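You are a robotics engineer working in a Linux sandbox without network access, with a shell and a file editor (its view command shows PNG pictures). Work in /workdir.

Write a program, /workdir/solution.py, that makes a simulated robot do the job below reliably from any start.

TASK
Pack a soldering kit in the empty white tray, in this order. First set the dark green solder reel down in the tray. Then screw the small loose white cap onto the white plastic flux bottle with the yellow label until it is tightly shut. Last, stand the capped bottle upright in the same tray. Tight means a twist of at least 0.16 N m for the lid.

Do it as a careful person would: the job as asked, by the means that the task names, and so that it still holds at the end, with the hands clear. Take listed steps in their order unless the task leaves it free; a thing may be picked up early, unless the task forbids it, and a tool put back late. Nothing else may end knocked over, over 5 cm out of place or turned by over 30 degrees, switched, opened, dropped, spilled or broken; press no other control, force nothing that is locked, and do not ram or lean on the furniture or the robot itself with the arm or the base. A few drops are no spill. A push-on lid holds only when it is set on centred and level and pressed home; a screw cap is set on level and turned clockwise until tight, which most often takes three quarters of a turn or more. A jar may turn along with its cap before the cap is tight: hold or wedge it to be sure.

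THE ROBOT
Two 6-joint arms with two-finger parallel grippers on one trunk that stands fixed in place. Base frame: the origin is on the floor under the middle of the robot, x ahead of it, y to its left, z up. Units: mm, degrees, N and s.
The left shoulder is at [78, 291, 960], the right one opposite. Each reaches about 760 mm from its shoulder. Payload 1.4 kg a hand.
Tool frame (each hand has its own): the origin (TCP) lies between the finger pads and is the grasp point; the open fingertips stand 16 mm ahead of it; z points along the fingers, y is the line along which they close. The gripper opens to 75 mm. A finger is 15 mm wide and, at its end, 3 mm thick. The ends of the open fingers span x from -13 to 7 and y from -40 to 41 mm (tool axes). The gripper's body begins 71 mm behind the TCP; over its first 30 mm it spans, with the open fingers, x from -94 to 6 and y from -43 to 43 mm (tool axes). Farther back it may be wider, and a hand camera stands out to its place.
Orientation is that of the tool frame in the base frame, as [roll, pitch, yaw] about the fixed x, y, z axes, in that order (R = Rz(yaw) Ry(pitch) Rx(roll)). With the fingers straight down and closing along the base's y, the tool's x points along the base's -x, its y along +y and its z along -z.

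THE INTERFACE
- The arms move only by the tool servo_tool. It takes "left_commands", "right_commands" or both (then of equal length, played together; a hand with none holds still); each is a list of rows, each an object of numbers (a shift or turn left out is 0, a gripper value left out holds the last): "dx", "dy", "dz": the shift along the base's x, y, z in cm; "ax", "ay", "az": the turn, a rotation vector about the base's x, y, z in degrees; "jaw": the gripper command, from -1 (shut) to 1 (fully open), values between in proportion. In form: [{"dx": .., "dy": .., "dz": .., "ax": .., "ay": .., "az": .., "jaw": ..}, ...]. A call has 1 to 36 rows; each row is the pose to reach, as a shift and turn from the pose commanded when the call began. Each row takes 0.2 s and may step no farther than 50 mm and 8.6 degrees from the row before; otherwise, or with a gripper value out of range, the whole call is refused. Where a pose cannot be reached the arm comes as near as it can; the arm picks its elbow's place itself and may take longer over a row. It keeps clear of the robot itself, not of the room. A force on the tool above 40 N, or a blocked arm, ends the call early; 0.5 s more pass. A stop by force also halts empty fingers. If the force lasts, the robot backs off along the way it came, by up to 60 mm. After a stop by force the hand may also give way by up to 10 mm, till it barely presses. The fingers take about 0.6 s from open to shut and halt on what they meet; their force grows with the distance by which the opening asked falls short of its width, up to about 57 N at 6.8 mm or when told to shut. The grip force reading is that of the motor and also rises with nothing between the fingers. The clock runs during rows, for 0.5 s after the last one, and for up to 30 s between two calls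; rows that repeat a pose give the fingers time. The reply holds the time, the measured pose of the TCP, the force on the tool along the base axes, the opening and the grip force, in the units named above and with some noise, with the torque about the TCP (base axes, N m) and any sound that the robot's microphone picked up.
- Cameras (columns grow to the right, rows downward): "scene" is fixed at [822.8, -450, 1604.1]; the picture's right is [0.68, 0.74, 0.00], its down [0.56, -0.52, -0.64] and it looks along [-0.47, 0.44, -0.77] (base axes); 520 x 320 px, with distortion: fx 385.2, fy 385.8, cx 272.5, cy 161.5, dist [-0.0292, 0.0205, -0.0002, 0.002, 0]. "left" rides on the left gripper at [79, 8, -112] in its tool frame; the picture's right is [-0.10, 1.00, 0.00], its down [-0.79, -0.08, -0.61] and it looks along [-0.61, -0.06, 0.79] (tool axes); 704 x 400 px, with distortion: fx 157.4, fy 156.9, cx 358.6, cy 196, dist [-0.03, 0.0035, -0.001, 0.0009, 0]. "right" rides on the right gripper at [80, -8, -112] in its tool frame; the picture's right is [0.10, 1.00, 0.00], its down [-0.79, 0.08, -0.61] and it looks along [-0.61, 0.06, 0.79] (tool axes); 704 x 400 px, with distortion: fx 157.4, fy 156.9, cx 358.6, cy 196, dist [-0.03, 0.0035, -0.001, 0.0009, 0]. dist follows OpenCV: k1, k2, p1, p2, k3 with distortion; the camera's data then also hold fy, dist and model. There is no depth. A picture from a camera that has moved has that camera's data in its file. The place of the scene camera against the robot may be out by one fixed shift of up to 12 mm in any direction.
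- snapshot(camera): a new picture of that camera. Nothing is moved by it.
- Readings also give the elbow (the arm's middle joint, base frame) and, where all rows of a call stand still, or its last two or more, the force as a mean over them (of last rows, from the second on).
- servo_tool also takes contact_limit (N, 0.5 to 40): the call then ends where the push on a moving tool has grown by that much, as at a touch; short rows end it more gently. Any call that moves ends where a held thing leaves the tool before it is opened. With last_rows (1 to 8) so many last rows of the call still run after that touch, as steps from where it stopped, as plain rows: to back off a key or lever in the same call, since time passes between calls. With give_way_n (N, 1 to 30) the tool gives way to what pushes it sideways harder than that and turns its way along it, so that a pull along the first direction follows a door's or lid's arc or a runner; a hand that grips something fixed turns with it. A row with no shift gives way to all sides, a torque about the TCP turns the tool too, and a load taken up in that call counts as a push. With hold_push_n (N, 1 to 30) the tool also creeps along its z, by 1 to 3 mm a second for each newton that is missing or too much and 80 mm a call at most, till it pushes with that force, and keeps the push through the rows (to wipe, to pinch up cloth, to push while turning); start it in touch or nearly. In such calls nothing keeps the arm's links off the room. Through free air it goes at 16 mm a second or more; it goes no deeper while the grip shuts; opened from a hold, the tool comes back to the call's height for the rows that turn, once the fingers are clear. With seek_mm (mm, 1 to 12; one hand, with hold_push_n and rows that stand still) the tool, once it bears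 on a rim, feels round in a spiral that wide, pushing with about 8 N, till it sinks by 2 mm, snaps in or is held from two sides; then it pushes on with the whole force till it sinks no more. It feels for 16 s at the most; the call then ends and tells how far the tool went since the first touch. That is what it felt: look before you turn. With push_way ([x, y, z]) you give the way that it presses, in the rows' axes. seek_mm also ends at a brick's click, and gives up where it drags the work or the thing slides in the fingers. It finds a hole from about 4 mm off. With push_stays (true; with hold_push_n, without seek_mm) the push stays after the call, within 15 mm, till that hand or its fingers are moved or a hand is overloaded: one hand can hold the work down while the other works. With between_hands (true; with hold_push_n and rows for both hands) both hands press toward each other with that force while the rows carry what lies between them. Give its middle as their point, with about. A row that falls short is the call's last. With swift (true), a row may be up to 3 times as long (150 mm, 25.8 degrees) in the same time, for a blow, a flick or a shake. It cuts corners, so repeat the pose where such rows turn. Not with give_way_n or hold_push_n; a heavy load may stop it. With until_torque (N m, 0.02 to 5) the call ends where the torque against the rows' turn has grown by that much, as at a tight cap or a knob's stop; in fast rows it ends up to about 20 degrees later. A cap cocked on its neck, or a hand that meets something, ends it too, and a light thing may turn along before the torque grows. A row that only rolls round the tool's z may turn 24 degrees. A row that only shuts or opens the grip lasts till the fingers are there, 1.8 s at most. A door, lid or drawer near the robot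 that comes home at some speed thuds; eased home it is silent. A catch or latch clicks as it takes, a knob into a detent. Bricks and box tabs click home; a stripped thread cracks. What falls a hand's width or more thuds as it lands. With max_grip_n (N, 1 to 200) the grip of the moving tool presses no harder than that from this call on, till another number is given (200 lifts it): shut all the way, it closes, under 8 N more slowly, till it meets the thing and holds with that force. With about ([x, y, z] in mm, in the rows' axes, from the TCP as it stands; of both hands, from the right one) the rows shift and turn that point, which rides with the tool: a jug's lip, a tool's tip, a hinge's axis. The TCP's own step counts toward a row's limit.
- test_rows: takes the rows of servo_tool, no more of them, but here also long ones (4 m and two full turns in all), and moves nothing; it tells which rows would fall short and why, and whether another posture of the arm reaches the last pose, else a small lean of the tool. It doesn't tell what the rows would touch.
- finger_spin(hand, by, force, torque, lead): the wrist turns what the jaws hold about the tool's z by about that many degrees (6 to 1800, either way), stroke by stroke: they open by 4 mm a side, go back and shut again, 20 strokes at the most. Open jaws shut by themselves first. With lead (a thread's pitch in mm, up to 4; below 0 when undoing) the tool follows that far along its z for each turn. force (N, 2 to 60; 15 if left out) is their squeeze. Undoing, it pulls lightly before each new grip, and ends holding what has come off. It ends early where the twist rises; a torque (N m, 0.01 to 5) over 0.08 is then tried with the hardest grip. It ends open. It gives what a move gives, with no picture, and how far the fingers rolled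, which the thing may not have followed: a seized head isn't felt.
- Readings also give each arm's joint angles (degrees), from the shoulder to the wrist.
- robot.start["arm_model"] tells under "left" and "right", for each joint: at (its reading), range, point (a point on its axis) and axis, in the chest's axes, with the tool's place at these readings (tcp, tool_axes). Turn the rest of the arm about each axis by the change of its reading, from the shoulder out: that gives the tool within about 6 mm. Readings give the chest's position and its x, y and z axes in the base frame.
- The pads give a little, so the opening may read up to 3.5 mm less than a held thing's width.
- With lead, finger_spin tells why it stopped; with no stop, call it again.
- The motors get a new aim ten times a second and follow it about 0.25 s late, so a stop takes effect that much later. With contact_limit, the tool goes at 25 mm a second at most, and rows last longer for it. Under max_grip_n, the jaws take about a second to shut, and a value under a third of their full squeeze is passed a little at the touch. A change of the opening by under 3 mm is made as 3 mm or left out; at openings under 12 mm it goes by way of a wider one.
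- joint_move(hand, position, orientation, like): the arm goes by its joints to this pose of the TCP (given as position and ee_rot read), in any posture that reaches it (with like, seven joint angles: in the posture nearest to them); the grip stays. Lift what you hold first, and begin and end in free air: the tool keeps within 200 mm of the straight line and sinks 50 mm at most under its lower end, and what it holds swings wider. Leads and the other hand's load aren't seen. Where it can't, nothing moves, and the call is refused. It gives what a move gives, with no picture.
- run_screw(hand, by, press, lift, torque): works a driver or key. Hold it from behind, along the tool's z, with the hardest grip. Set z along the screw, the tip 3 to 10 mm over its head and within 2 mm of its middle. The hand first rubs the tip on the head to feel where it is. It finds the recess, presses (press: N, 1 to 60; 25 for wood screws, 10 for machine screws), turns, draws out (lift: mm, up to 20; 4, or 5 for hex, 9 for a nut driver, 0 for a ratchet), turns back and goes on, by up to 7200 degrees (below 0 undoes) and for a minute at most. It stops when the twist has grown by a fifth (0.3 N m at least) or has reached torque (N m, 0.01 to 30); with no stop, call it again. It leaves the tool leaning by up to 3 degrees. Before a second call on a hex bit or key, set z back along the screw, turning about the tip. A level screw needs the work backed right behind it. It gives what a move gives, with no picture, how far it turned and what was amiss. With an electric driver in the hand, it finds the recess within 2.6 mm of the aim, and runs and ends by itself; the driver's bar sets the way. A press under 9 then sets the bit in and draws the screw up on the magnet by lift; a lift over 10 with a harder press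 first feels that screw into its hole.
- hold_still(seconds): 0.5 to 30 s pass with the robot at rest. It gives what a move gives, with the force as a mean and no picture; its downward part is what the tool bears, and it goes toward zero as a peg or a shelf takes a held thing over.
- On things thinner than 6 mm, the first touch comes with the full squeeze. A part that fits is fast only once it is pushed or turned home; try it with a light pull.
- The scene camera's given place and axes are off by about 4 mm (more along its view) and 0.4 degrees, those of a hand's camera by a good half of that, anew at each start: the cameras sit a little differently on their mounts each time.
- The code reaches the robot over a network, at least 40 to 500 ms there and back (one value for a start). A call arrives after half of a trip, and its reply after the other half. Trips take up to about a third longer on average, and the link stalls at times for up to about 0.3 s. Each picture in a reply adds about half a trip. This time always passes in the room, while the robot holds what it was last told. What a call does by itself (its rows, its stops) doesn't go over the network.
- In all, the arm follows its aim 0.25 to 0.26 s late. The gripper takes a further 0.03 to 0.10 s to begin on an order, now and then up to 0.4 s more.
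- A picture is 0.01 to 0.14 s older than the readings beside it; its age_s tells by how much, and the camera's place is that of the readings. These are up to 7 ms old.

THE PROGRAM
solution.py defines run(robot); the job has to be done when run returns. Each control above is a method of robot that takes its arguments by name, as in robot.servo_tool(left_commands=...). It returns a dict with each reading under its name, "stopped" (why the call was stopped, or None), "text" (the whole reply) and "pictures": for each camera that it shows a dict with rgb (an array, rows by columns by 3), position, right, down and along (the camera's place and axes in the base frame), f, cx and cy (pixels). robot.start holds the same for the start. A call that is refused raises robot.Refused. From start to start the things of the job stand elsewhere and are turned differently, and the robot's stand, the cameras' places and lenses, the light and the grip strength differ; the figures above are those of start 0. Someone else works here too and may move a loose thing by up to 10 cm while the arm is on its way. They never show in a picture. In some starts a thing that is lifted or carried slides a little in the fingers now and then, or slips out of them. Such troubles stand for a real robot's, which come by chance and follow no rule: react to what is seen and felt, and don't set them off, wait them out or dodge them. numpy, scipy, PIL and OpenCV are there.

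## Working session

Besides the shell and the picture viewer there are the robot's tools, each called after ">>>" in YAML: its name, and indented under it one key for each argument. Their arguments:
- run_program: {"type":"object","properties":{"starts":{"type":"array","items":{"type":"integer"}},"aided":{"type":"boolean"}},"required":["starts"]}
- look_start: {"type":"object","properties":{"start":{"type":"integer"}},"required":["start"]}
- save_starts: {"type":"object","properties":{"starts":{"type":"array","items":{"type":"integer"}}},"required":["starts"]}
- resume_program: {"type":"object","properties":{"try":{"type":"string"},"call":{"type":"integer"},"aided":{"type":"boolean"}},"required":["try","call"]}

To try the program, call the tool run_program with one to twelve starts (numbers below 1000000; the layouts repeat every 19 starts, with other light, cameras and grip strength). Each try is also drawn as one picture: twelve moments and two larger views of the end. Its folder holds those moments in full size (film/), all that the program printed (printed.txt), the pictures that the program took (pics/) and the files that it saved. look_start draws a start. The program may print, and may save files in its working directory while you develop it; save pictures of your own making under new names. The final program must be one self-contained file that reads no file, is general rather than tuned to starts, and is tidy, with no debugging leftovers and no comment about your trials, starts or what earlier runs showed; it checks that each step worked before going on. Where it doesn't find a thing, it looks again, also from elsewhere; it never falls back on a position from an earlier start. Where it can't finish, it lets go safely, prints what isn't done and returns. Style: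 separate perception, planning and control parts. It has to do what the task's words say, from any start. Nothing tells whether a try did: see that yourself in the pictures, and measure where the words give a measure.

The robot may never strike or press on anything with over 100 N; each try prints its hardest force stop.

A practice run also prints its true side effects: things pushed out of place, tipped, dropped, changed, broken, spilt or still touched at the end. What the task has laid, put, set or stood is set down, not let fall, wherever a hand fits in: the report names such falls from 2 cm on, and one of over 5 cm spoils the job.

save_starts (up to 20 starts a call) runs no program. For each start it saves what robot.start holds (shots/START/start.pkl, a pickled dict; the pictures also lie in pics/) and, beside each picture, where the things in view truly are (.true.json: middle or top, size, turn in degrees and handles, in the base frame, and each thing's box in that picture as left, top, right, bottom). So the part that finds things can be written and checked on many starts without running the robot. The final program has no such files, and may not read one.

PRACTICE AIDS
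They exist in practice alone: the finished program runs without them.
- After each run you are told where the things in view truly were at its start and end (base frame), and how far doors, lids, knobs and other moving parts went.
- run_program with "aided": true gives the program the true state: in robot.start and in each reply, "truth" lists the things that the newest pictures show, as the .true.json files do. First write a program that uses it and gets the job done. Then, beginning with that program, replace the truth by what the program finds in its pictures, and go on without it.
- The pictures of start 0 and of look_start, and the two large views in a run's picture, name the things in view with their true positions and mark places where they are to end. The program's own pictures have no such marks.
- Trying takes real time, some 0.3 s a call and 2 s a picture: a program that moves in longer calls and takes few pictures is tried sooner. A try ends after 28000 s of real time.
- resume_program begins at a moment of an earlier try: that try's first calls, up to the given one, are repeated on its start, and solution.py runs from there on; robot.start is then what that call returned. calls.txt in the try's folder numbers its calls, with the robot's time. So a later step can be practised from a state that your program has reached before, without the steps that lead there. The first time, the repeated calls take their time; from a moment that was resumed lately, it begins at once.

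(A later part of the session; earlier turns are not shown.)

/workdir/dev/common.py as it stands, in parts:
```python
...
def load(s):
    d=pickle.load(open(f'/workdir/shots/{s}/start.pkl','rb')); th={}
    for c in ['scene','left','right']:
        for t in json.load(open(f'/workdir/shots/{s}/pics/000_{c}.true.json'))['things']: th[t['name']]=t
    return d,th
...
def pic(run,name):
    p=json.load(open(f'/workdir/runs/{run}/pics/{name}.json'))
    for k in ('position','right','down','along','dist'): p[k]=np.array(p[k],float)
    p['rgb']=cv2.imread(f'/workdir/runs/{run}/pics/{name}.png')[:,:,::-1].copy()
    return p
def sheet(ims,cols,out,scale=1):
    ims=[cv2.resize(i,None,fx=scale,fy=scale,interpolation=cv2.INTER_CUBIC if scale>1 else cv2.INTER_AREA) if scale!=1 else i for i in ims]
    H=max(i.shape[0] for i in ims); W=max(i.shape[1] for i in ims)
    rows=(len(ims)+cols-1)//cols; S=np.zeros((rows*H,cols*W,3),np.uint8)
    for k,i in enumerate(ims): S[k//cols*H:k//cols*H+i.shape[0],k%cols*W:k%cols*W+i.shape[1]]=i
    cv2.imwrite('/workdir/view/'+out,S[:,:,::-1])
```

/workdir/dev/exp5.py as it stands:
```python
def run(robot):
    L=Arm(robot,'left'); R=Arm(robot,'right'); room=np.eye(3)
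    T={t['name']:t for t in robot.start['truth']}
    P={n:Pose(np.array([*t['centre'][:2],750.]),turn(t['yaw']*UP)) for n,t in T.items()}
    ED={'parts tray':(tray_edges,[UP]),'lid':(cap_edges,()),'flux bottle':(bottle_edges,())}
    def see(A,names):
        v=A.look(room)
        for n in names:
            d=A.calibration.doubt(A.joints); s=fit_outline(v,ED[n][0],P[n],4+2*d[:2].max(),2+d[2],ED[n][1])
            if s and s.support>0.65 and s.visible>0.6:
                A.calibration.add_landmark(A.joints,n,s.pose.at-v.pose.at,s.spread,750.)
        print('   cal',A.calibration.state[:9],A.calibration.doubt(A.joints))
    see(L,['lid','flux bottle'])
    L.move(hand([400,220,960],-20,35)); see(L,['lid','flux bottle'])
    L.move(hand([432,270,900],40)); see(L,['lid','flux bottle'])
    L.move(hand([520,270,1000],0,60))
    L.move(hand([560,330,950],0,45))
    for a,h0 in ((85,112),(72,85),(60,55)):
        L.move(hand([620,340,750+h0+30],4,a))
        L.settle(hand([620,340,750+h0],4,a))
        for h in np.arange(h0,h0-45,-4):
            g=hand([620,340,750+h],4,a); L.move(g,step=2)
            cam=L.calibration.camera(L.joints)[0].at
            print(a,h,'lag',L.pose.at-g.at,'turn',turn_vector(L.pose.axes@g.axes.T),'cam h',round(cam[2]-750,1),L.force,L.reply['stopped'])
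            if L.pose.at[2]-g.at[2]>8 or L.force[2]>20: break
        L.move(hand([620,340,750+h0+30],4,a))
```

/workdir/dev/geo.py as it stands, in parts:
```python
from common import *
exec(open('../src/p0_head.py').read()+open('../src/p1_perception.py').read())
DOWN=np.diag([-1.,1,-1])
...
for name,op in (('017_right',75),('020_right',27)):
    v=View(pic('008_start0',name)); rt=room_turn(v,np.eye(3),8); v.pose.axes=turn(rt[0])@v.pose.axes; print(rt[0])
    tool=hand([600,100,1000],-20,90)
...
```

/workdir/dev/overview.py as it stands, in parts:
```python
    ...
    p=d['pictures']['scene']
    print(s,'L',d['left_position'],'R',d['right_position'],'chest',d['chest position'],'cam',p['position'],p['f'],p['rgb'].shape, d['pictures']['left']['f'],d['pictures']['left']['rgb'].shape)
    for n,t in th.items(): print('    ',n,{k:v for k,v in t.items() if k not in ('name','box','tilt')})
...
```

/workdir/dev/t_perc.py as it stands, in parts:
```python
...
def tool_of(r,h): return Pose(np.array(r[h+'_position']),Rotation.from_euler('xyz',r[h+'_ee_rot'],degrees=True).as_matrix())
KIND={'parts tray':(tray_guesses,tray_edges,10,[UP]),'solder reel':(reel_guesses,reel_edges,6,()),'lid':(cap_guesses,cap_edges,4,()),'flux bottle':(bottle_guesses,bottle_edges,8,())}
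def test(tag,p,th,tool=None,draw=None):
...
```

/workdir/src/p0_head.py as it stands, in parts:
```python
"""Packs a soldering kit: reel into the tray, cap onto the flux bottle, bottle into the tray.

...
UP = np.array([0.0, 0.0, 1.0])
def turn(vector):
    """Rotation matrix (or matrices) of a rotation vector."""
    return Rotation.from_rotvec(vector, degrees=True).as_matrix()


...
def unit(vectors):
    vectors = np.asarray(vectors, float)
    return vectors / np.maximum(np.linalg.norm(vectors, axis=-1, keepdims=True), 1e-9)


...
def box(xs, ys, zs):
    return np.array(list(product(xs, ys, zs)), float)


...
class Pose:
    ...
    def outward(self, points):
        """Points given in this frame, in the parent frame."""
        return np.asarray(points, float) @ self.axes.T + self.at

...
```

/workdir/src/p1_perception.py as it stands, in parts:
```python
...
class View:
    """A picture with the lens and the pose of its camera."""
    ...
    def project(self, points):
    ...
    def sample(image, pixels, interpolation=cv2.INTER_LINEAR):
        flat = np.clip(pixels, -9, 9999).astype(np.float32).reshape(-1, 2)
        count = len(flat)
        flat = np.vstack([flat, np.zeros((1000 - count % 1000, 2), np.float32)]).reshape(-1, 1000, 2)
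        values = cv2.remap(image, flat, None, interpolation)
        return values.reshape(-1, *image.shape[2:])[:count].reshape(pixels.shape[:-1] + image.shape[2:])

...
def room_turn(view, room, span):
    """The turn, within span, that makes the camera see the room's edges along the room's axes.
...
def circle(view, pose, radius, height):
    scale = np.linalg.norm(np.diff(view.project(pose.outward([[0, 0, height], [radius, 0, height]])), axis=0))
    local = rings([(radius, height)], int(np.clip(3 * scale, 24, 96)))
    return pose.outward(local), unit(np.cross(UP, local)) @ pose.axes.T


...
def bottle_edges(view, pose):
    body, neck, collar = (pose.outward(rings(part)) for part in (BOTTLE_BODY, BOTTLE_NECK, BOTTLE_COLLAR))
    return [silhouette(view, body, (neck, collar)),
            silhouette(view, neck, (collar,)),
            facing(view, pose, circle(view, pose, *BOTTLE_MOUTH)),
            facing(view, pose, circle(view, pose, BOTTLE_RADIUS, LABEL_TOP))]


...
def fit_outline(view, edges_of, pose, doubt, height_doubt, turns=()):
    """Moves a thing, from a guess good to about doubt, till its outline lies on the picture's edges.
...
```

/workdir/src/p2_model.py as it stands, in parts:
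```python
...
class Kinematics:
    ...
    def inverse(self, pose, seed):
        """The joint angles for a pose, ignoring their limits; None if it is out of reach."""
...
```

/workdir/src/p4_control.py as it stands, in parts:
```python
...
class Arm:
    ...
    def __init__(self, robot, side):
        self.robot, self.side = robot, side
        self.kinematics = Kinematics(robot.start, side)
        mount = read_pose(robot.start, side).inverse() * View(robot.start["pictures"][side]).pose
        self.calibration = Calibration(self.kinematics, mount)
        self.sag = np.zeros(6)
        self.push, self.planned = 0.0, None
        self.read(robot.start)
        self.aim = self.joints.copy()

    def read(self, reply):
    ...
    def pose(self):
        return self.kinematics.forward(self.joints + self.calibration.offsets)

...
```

View /workdir/view/a.png

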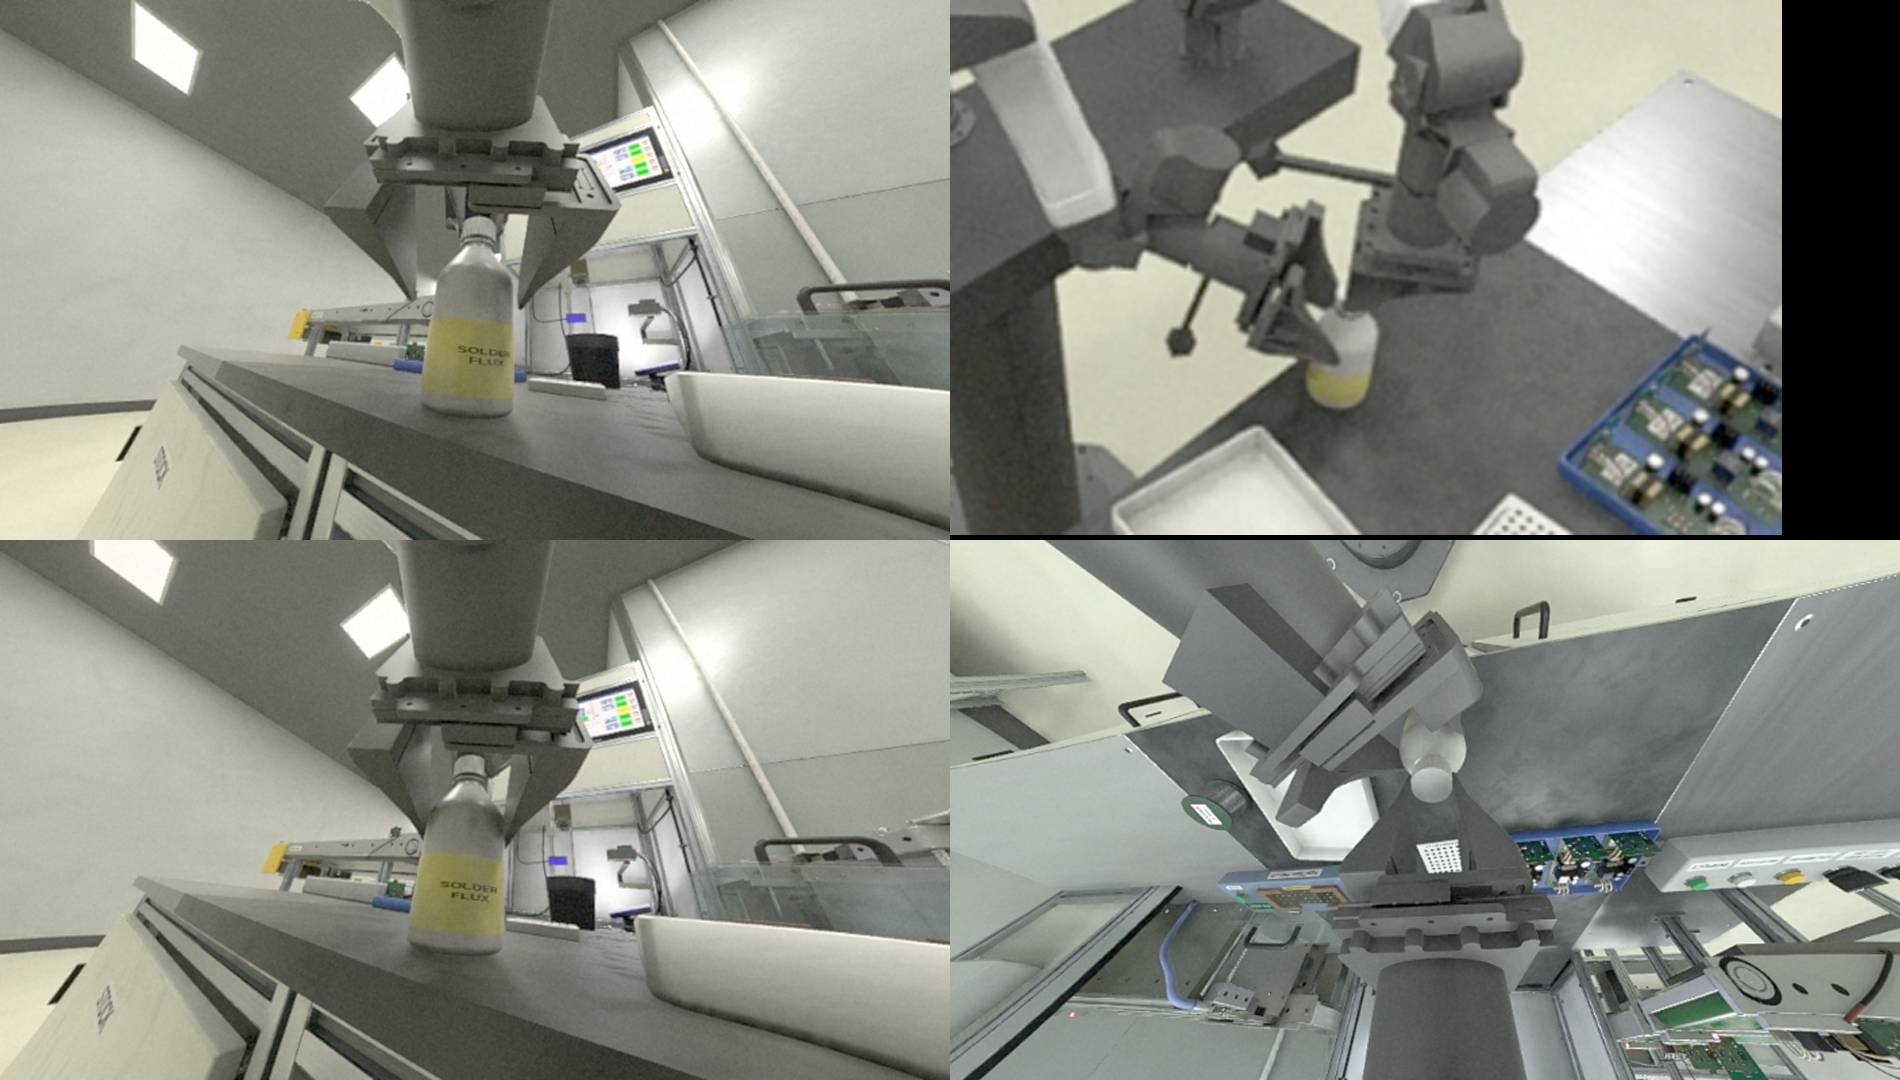

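```bash
cd /workdir/dev; cat > lay.py <<'EOF'
from common import *
exec(open('../src/p0_head.py').read()+open('../src/p1_perception.py').read())
ims=[]
for s in range(19):
    d,th=load(s)
    c=lambda n:np.array(th[n]['centre'][:2])
    T=Pose(np.array([*c('parts tray'),750]),turn(th['parts tray']['yaw']*UP)); cs=T.outward(box((-80,80),(-110,110),(0,)))
    front=min(cs[:,0].min(),c('solder reel')[0]-32,c('flux bottle')[0]-28,c('lid')[0]-14)
    print(s,'L',np.round(d['left_position']),'R',np.round(d['right_position']),'bot',c('flux bottle'),round(np.hypot(*(c('flux bottle')-[60,300]))),'cap',c('lid'),'tray',c('parts tray'),th['parts tray']['yaw'],'ymax',round(cs[:,1].max()),'reel',c('solder reel'),'front',round(front))
    v=View(d['pictures']['scene'])
    xs,ys=np.meshgrid(np.arange(850,230,-3.),np.arange(520,-640,-3.),indexing='ij'); g=np.stack([xs,ys,np.full(xs.shape,750.)],-1)
    im=v.sample(v.rgb,v.project(g)).copy(); im=(255*(im/255)**0.7).astype(np.uint8)
    for x in (300,400,500,600,700): im[int((850-x)/3),::6]=(255,0,0)
    cv2.putText(im,str(s),(3,14),0,0.5,(255,0,0),1); ims.append(im)
sheet(ims,4,'a.png',1.2)
EOF
python3 lay.py
```

```text
0 L [ 298.  148. 1014.] R [ 276. -448.  988.] bot [423. 121.] 405 cap [432. 270.] tray [512. -75.] 81.0 ymax 21 reel [ 483. -223.] front 391
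1 L [ 259.   86. 1024.] R [ 296. -151.  989.] bot [400. 160.] 368 cap [490. 172.] tray [ 503. -118.] 131.0 ymax 15 reel [ 414. -371.] front 367
2 L [294. 155. 990.] R [ 280. -439. 1023.] bot [491. 200.] 442 cap [468. 270.] tray [509. -69.] -87.0 ymax 17 reel [ 503. -334.] front 395
3 L [310. 124. 990.] R [ 272. -448. 1014.] bot [500. 151.] 465 cap [432. 270.] tray [549. -96.] 161.0 ymax 34 reel [ 508. -288.] front 418
4 L [310. 126. 990.] R [ 301. -142.  989.] bot [474. 150.] 440 cap [540. 239.] tray [546. -30.] -13.0 ymax 95 reel [ 535. -391.] front 443
5 L [ 257.   89. 1028.] R [ 285. -173.  989.] bot [423.  74.] 428 cap [418. 170.] tray [ 462. -157.] 0.0 ymax -47 reel [ 534. -414.] front 382
6 L [297. 149. 990.] R [ 272. -448.  987.] bot [486. 188.] 440 cap [501. 270.] tray [ 521. -128.] 8.0 ymax -8 reel [ 587. -333.] front 426
7 L [ 286.  173. 1011.] R [265. -68. 989.] bot [488. 184.] 443 cap [416. 220.] tray [394. -55.] 0.0 ymax 55 reel [ 359. -295.] front 314
8 L [266.  56. 990.] R [ 290. -160.  990.] bot [428.  43.] 449 cap [490. 167.] tray [ 550. -182.] 173.0 ymax -63 reel [ 434. -451.] front 400
9 L [ 250.  106. 1015.] R [ 266. -460.  988.] bot [489. 124.] 464 cap [570. 270.] tray [ 521. -131.] -142.0 ymax 5 reel [ 675. -319.] front 390
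10 L [304. 135. 990.] R [ 264. -457.  988.] bot [398. 141.] 374 cap [490. 214.] tray [524. -86.] 169.0 ymax 37 reel [ 525. -397.] front 370
11 L [326. 225. 989.] R [ 283. -434.  987.] bot [496. 170.] 455 cap [490. 239.] tray [486. -13.] -85.0 ymax 76 reel [ 560. -228.] front 369
12 L [288. 161. 989.] R [ 290. -422.  987.] bot [502. 196.] 454 cap [419. 270.] tray [466.  17.] -179.0 ymax 128 reel [ 511. -243.] front 384
13 L [ 254.   96. 1021.] R [ 266. -463.  990.] bot [480. 130.] 453 cap [394. 170.] tray [ 420. -118.] -58.0 ymax 8 reel [ 387. -293.] front 284
14 L [304. 135. 990.] R [ 274. -450.  987.] bot [477. 151.] 443 cap [519. 220.] tray [500. -67.] 123.0 ymax 60 reel [ 578. -311.] front 364
15 L [ 320.  231. 1018.] R [ 284. -432.  987.] bot [402. 142.] 377 cap [415. 270.] tray [430. -38.] 86.0 ymax 49 reel [ 384. -204.] front 315
16 L [ 246.  117. 1031.] R [ 304. -145. 1014.] bot [415.  81.] 417 cap [456. 220.] tray [512. -88.] 176.0 ymax 27 reel [ 407. -318.] front 375
17 L [292. 160. 990.] R [ 274. -447. 1017.] bot [548. 192.] 500 cap [472. 220.] tray [ 517. -125.] -97.0 ymax -32 reel [ 558. -274.] front 398
18 L [290. 159. 990.] R [ 278. -440.  987.] bot [472. 140.] 442 cap [469. 270.] tray [499. -60.] -90.0 ymax 20 reel [ 542. -199.] front 389
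```

View /workdir/view/a.png

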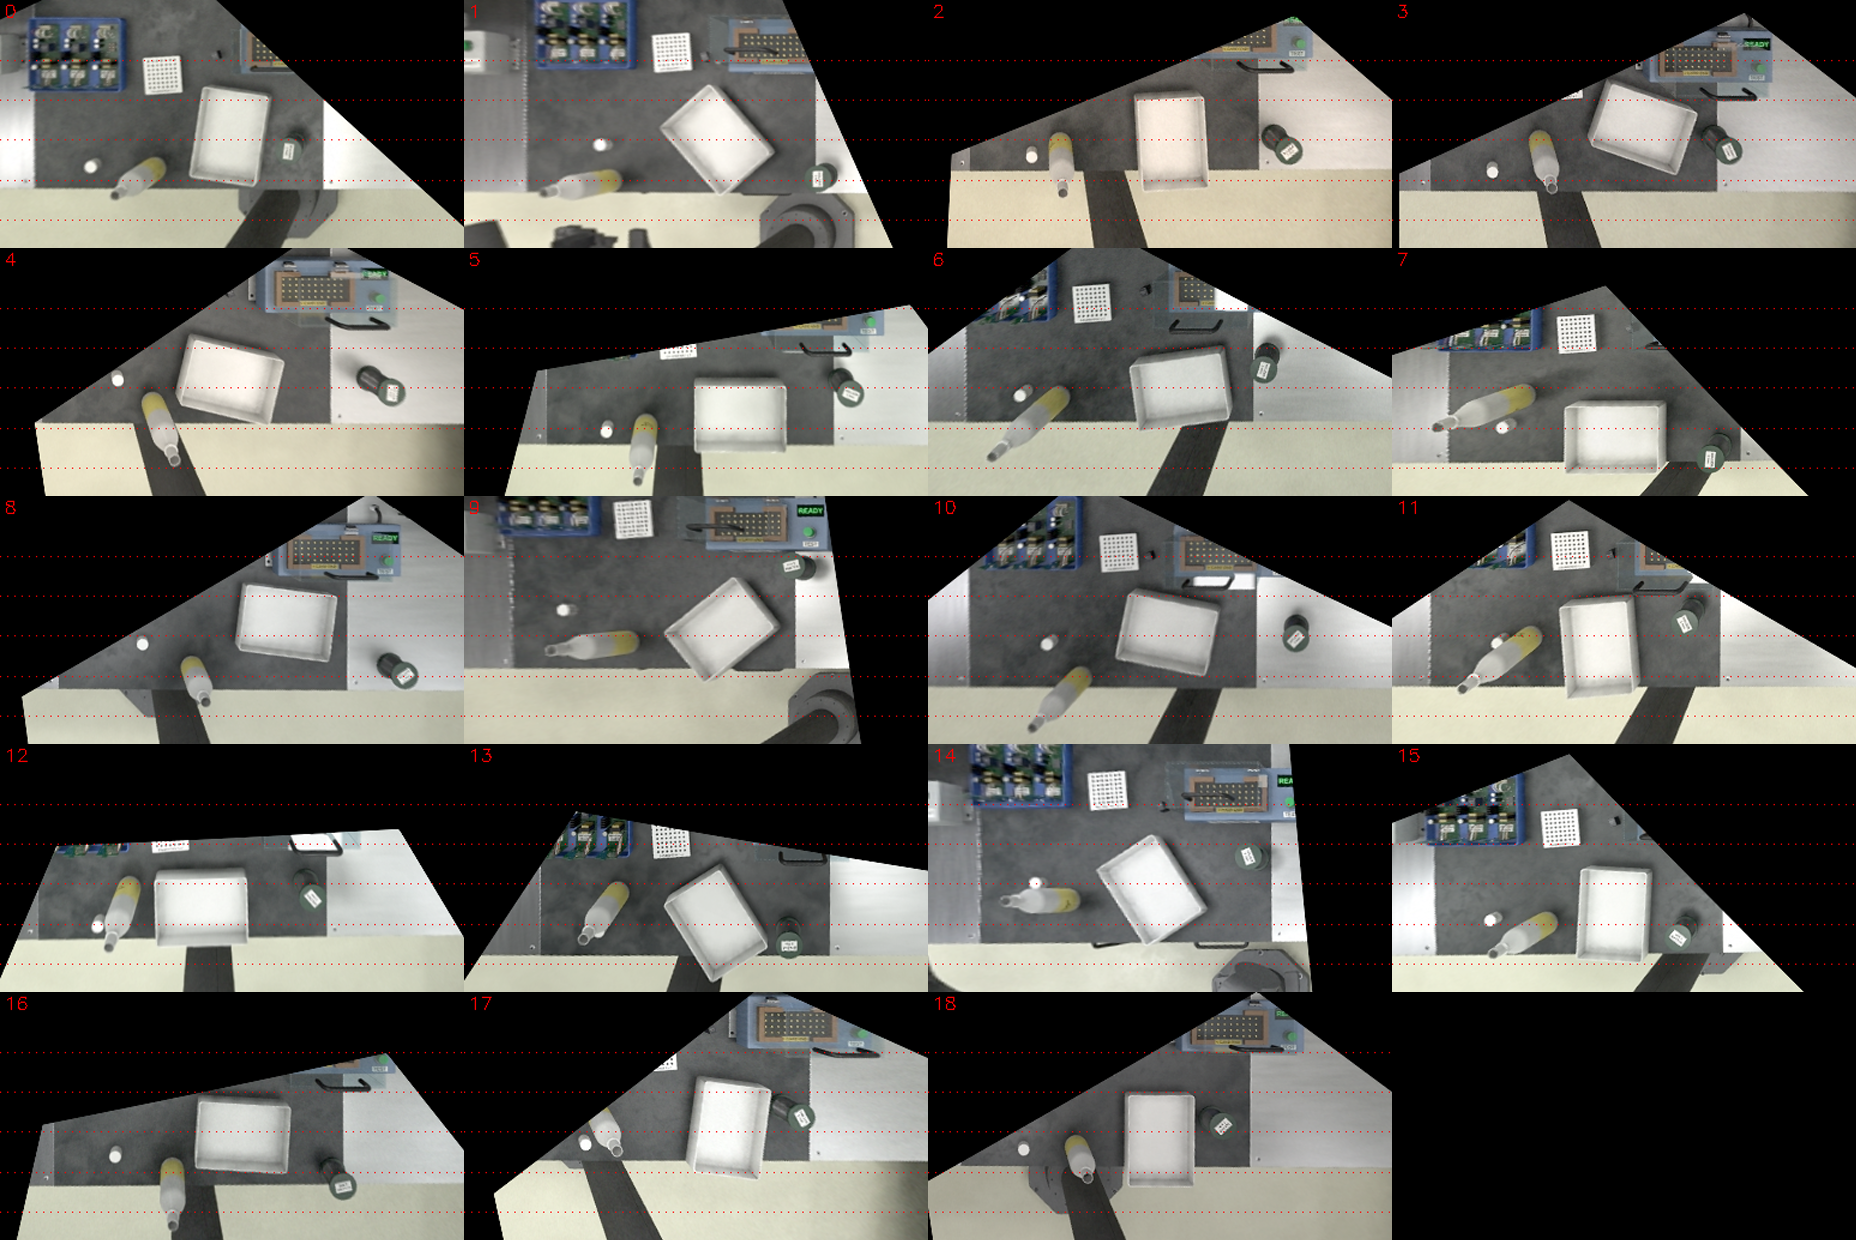

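```bash
cd /workdir/dev; cat > reach.py <<'EOF'
from common import *
exec(open('../src/p0_head.py').read()+open('../src/p1_perception.py').read()+open('../src/p2_model.py').read())
DOWN=np.diag([-1.,1,-1])
def hand(at,az,tilt=0): return Pose(np.array(at,float),turn(az*UP)@turn([0,-tilt,0])@DOWN)
d,th=load(0); K=Kinematics(d,'left'); print(K.limits,K.home,K.points)
def ok(p,m=2):
    j=K.inverse(p,[0,40,60,60,90,0]); return j is not None and np.all(j>K.limits[0]+m) and np.all(j<K.limits[1]-m)
for tilt in (0,10,20):
  for z in (770,800,887,905,920,940):
    print(tilt,z,[ (max([r for r in range(300,640,5) if ok(hand([60+r,300,z],y,tilt))] or [0])) for y in (-30,0,30,50,70,90,105)])
for tilt in (30,45,55,77):
  for z in (775,825,880,940,1000):
    rs=[r for r in range(150,900,10) if ok(hand([60+r,300,z],0,tilt))]; print(tilt,z,rs[:1],rs[-1:])
EOF
time python3 reach.py
```

```text
[[-148.  -88.    2.  -88.    2. -118.]
 [ 173.  118.  175.   88.  178.  118.]] [28.06 10.8  85.1  84.   89.53 27.89] [[  60.16  299.99  919.1 ]
 [  77.76  290.58  960.  ]
 [ 121.45  267.28 1219.3 ]
 [ 341.93  149.73 1253.8 ]
 [ 376.93  131.12 1179.9 ]
 [ 342.03  149.43 1144.5 ]]
0 770 [490, 485, 495, 500, 515, 530, 540]
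0 800 [490, 485, 490, 500, 510, 525, 535]
0 887 [460, 455, 460, 470, 480, 495, 510]
0 905 [450, 445, 450, 460, 470, 485, 500]
0 920 [440, 435, 440, 450, 460, 475, 490]
0 940 [425, 420, 425, 430, 445, 460, 470]
10 770 [530, 530, 530, 530, 530, 530, 530]
10 800 [525, 525, 525, 525, 525, 525, 525]
10 887 [505, 505, 505, 505, 500, 495, 490]
10 905 [495, 495, 495, 495, 490, 485, 480]
10 920 [490, 490, 490, 485, 480, 475, 470]
10 940 [475, 480, 475, 475, 470, 460, 450]
20 770 [565, 570, 565, 555, 545, 530, 520]
20 800 [560, 570, 560, 555, 540, 525, 515]
20 887 [540, 545, 540, 530, 515, 495, 470]
20 905 [535, 540, 535, 525, 510, 485, 455]
20 920 [530, 535, 530, 520, 500, 470, 440]
20 940 [520, 525, 520, 510, 490, 455, 420]
30 775 [190] [610]
30 825 [150] [600]
30 880 [150] [590]
30 940 [150] [570]
30 1000 [150] [540]
45 775 [260] [670]
45 825 [230] [670]
45 880 [150] [660]
45 940 [150] [640]
45 1000 [150] [610]
55 775 [290] [700]
55 825 [280] [700]
55 880 [170] [690]
55 940 [150] [680]
55 1000 [150] [660]
77 775 [480] [750]
77 825 [430] [750]
77 880 [340] [750]
77 940 [300] [750]
77 1000 [210] [740]
real	0m49.911s
user	0m49.103s
sys	0m0.118s
```

```bash
cd /workdir/dev; time python3 t_perc.py 2>&1 | cut -c1-230; python3 - <<'EOF'
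import json,glob
seen={}
for f in glob.glob('/workdir/shots/9/pics/*.true.json'):
    for t in json.load(open(f))['things']: seen[t['name']]=t
for t in seen.values(): print({k:v for k,v in t.items() if k!='box'})
EOF
```

```text
0  tray [0][ 8 12 -2] 0.94/1.0 | reel [0][ 7 11 -2] 0.79/1.0 F1:0.61/1.0 F3:0.61/1.0 | lid [0][10 11 0] 1.00/1.0 F2:0.62/1.0 F3:0.67/1.0 F4:0.62/1.0 F5:0.71/1.0 F6:0.62/1.0 | ttle [0][10 10 2] 0.77/1.0 
1  tray [1][-4 -7 1] 1.00/1.0 | reel [0][-5 -9 -3] 0.89/1.0 | lid [0][-4 -7 0] 1.00/1.0 | ttle [0][-4 -8 3] 0.75/1.0 
2  tray [0][-1 -9 -7] 0.75/1.0 | reel [0][ 4 -6 -3] 0.95/1.0 | lid [0][ 5 -5 -1] 1.00/1.0 F1:0.79/1.0 F7:0.62/1.0 | ttle [0][ 7 -5 3] 0.73/1.0 
3  tray [0][-10 -3 -11] 1.00/1.0 | reel [0][-5 2 -5] 0.95/1.0 | lid [0][-2 1 -2] 1.00/1.0 F3:0.62/1.0 | ttle [0][-4 1 -2] 0.83/1.0 
4  tray [0][-12 -15 -9] 0.95/1.0 | reel [0][-5 -9 -3] 0.92/1.0 | lid [0][ -6 -10 -2] 1.00/1.0 F2:0.79/1.0 F3:0.79/1.0 F6:0.71/1.0 F7:0.88/1.0 | ttle [0][ -5 -10  0] 0.77/1.0 
5  tray [0][-15 -5 -7] 0.78/1.0 | reel [0][-12 -5 -6] 1.00/1.0 | lid [0][-7 -7 -1] 1.00/1.0 F5:0.62/1.0 F6:0.67/0.8 | ttle [0][-8 -6 0] 0.67/1.0 
6  tray [0][-12 11 -11] 0.85/1.0 | reel [0][-7 7 -8] 0.93/1.0 | lid [0][-1 1 -1] 1.00/1.0 F2:0.67/1.0 F5:0.62/1.0 F6:0.67/1.0 F7:0.67/1.0 | ttle [0][-6 7 -4] 0.73/1.0 
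7  tray [0][ -3  2 -14] 0.85/1.0 | reel [0][ 1 -6 -8] 0.92/1.0 | lid [0][ 6 -14 -1] 1.00/1.0 F6:0.65/1.0 | ttle [0][ 3 -8 -3] 0.68/1.0 F1:0.65/0.3 
8  tray [0][-3 -5 -7] 1.00/1.0 | reel [0][ 0 -1 -3] 1.00/1.0 | lid [0][ 1 -1 -1] 1.00/1.0 F1:0.71/1.0 | ttle [0][ 0 -1 -1] 0.74/1.0 
9  tray F0:0.88/0.6 [1][ -7  5 -13] 0.94/1.0 | reel [0][-7 -3 -6] 0.77/1.0 | lid [0][ -6 -13 -1] 1.00/1.0 F2:0.79/1.0 F7:0.67/1.0 | ttle [0][-6 -5 -3] 0.80/1.0 
10  tray [0][ -8  2 -15] 0.97/1.0 | reel [0][-1 -6 -6] 0.97/1.0 | lid [0][ 3 -10  0] 1.00/1.0 F6:0.71/1.0 | ttle [0][ 1 -7 -3] 0.71/1.0 
11  tray [1][ 0  8 -12] 0.97/1.0 | reel [0][ 3 1 -9] 0.87/1.0 | lid [0][10 -3 -1] 0.71/1.0 F2:0.71/1.0 F3:0.68/1.0 F7:0.67/1.0 | ttle [0][ 9 -1 0] 0.75/1.0 
12  tray [0][-6 -1 -1] 0.69/1.0 | reel [0][-4 -2 -1] 0.85/1.0 | lid [0][-2 -2 0] 1.00/1.0 | ttle [0][ 0 -3 3] 0.73/1.0 
13  tray [0][-5 4 -9] 0.95/1.0 | reel [0][-1 2 -5] 0.97/1.0 | lid F2:0.67/1.0 F3:0.62/1.0 F5:0.75/1.0 [7][ 4 1 -1] 0.62/1.0 | ttle [0][4 2 1] 0.82/1.0 
14  tray [0][-6 10 -5] 0.99/1.0 F1:0.84/0.5 | reel [0][-5 8 -7] 0.98/1.0 F2:0.66/1.0 | lid [0][-6 5 -1] 1.00/1.0 F1:0.79/1.0 | ttle [0][-6 6 1] 0.79/1.0 
15  tray - | reel [1][ -1  0 -11] 1.00/1.0 | lid [0][ 6 -6 -1] 1.00/1.0 F2:0.75/1.0 F5:0.71/1.0 F6:0.62/1.0 F7:0.62/1.0 | ttle [0][ 5 -4 0] 0.70/1.0 
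16  tray [0][-5 7 -3] 0.96/1.0 | reel [0][-3 6 -3] 0.97/1.0 | lid [0][-1 8 0] 1.00/1.0 F2:0.62/1.0 | ttle [0][1 8 3] 0.80/1.0 
17  tray F0:0.62/1.0 [1][ 4 -17 -9] 0.95/1.0 | reel [0][ 8 -13 -4] 0.93/1.0 | lid [0][ 8 -6 -2] 1.00/1.0 F1:0.67/1.0 | ttle -
18  tray [0][-10  1 -7] 0.70/1.0 | reel [0][ 0 1 -6] 0.98/1.0 | lid [0][ 2 5 -3] 1.00/1.0 F2:0.71/1.0 | ttle [0][2 5 0] 0.88/1.0 
right  tray - | reel [0][ 8 -2 -4] 0.84/1.0 | lid F3:0.61/1.0 F6:0.62/1.0 | ttle -
right  tray - | reel [0][ 6 -3 -1] 0.64/1.0 | lid [0][ 3 -16  3] 1.00/1.0 F2:0.75/1.0 F5:0.67/1.0 F6:0.62/1.0 | ttle [0][ 3 -10  5] 0.59/1.0 
right  tray [0][ 7 -3 3] 0.88/0.8 | reel [0][ 6 -4 1] 0.89/1.0 | lid [0][ 5 -8 4] 1.00/1.0 F1:0.62/1.0 F5:0.67/1.0 | ttle [0][8 1 0] 0.83/0.3 
right  tray F0:0.61/0.7 | reel [0][-4 -7 -2] 0.50/1.0 | lid [1][ 5 -5 4] 0.96/1.0 F2:0.67/1.0 F5:0.62/1.0 F7:0.75/1.0 | ttle [0][8 7 3] 0.63/1.0 
left  tray [1][ 9 0 -7] 0.98/0.7 | reel - | lid [0][ 8 0 -3] 1.00/1.0 | ttle [0][ 9 0 -4] 0.96/1.0 
left  tray [0][17 4 -6] 1.00/1.0 | reel [0][13 6 -5] 0.84/1.0 | lid F0:0.71/1.0 F1:0.83/1.0 [2][15 6 -5] 1.00/1.0 F3:0.62/1.0 F4:0.62/1.0 | ttle [0][13 5 -2] 0.81/1.0 
left  tray [0][ 22 -11 -19] 1.00/0.3 | reel [0][14 3 -9] 0.84/1.0 | lid F3:0.73/1.0 F4:0.64/1.0 F7:0.62/1.0 | ttle -
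left  tray [0][ 20 -11 -15] 0.94/0.5 [1][-19 21 -3] 0.77/0.3 | reel [0][13 8 -5] 0.81/1.0 | lid F0:0.67/1.0 F3:0.83/1.0 F5:0.67/1.0 F6:0.67/1.0 | ttle -
left  tray F1:0.73/0.4 | reel [0][ 9 1 -6] 0.84/1.0 | lid F0:0.62/1.0 F1:0.71/1.0 F5:0.62/1.0 F6:0.60/1.0 | ttle [0][12 1 -5] 0.77/1.0 
left  tray [0][ 4 -5 0] 1.00/0.3 F1:0.84/0.3 | reel F1:0.69/0.5 | lid [0][ 8 0 -3] 1.00/1.0 F3:0.62/1.0 F6:0.67/1.0 | ttle [0][ 9 1 -5] 0.89/1.0 
left  tray - | reel - | lid [0][18 1 -6] 1.00/1.0 F1:0.62/1.0 F2:0.62/1.0 F4:0.79/1.0 F6:0.75/1.0 | ttle [0][17 0 0] 0.78/1.0 
left  tray - | reel [0][10 2 -5] 0.81/1.0 | lid F0:0.65/1.0 F1:0.73/1.0 F5:0.71/1.0 F6:0.62/1.0 | ttle [0][12 -1 -3] 0.70/0.8 
left  tray - | reel [0][11 2 -6] 0.67/1.0 | lid F1:0.64/1.0 F2:0.75/1.0 F3:0.62/1.0 F4:0.79/1.0 F5:0.68/1.0 | ttle [0][12 1 -4] 0.77/1.0 
left  tray [1][ 13 -3 -11] 0.81/0.8 | reel [0][12 1 -7] 0.95/1.0 | lid F0:0.71/1.0 F1:0.75/1.0 F4:0.67/1.0 F5:0.75/1.0 | ttle [0][13 2 -6] 0.75/0.7 
left  tray - | reel [0][11 3 -3] 0.79/1.0 | lid [0][13 0 -7] 1.00/1.0 F1:0.71/1.0 F2:0.71/1.0 F7:0.75/1.0 | ttle [0][12 0 -1] 0.73/1.0 
left  tray [1][16 -4 -3] 1.00/0.8 | reel - | lid [0][15 -1 -3] 1.00/1.0 F1:0.69/0.7 F7:0.62/1.0 | ttle [0][15 -1 1] 0.80/0.9 
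{'name': 'solder reel', 'centre': [675.0, -319.0, 772.0], 'size': [64.0, 64.0, 44.0], 'yaw': 104.0, 'tilt': 0, 'foot_top_z': [750.0, 794.0]}
{'name': 'parts tray', 'centre': [521.0, -131.0, 765.0], 'size': [160.0, 220.0, 30.0], 'yaw': -142.0, 'tilt': 0, 'foot_top_z': [750.0, 780.0]}
{'name': 'flux bottle', 'centre': [489.0, 124.0, 814.0], 'size': [56.0, 56.0, 128.0], 'yaw': 175.0, 'tilt': 0, 'foot_top_z': [750.0, 878.0]}
{'name': 'lid', 'centre': [570.0, 270.0, 758.0], 'size': [28.0, 28.0, 16.0], 'yaw': -90.0, 'tilt': 0, 'foot_top_z': [750.0, 766.0]}
real	0m37.102s
user	0m37.328s
sys	0m1.837s
```

```bash
cd /workdir/dev; cat > prof.py <<'EOF'
from common import *
exec(open('../src/p0_head.py').read()+open('../src/p1_perception.py').read())
ims=[]
for run,name,at in (('012_start0','079_right',[422,120,750]),('012_start0','085_right',[422,120,750]),('008_start0','006_left',[423,121,750]),('008_start0','003_left',[423,121,750])):
    v=View(pic(run,name)); rt=room_turn(v,np.eye(3),8); v.pose.axes=turn(rt[0])@v.pose.axes
    s=fit_outline(v,bottle_edges,Pose(np.array(at,float)),8,3); print(s.pose.at-at,s.support)
    side=unit(np.cross(UP,v.pose.at-s.pose.at))
    us,zs=np.meshgrid(np.arange(-40,40,1/6),np.arange(145,-20,-1/6))
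    P=s.pose.at+us[...,None]*side+zs[...,None]*UP
    im=v.sample(v.rgb,v.project(P),cv2.INTER_CUBIC); im=(255*(im/255)**0.7).astype(np.uint8).copy()
    n=np.cross(side,UP)
    for pts,_ in bottle_edges(v,s.pose):
        r=pts-v.pose.at; t=((s.pose.at-v.pose.at)@n)/(r@n); q=v.pose.at+t[:,None]*r-s.pose.at
        for a in q: cv2.circle(im,(int((a@side+40)*6),int((145-a[2])*6)),1,(255,0,0),-1)
    for z in range(0,141,10): cv2.putText(im,f'-{z}',(0,int((145-z)*6)+4),0,0.4,(0,255,255),1)
    ims.append(im)
sheet(ims,4,'a.png')
EOF
python3 prof.py
```

```text
[ 5.96 -0.57  4.07] 0.6753246753246753
[8.8  0.58 3.78] 0.4793814432989691
[-1.51 -1.62 -0.89] 0.6124401913875598
[-0.03  0.77 -2.91] 0.75
```

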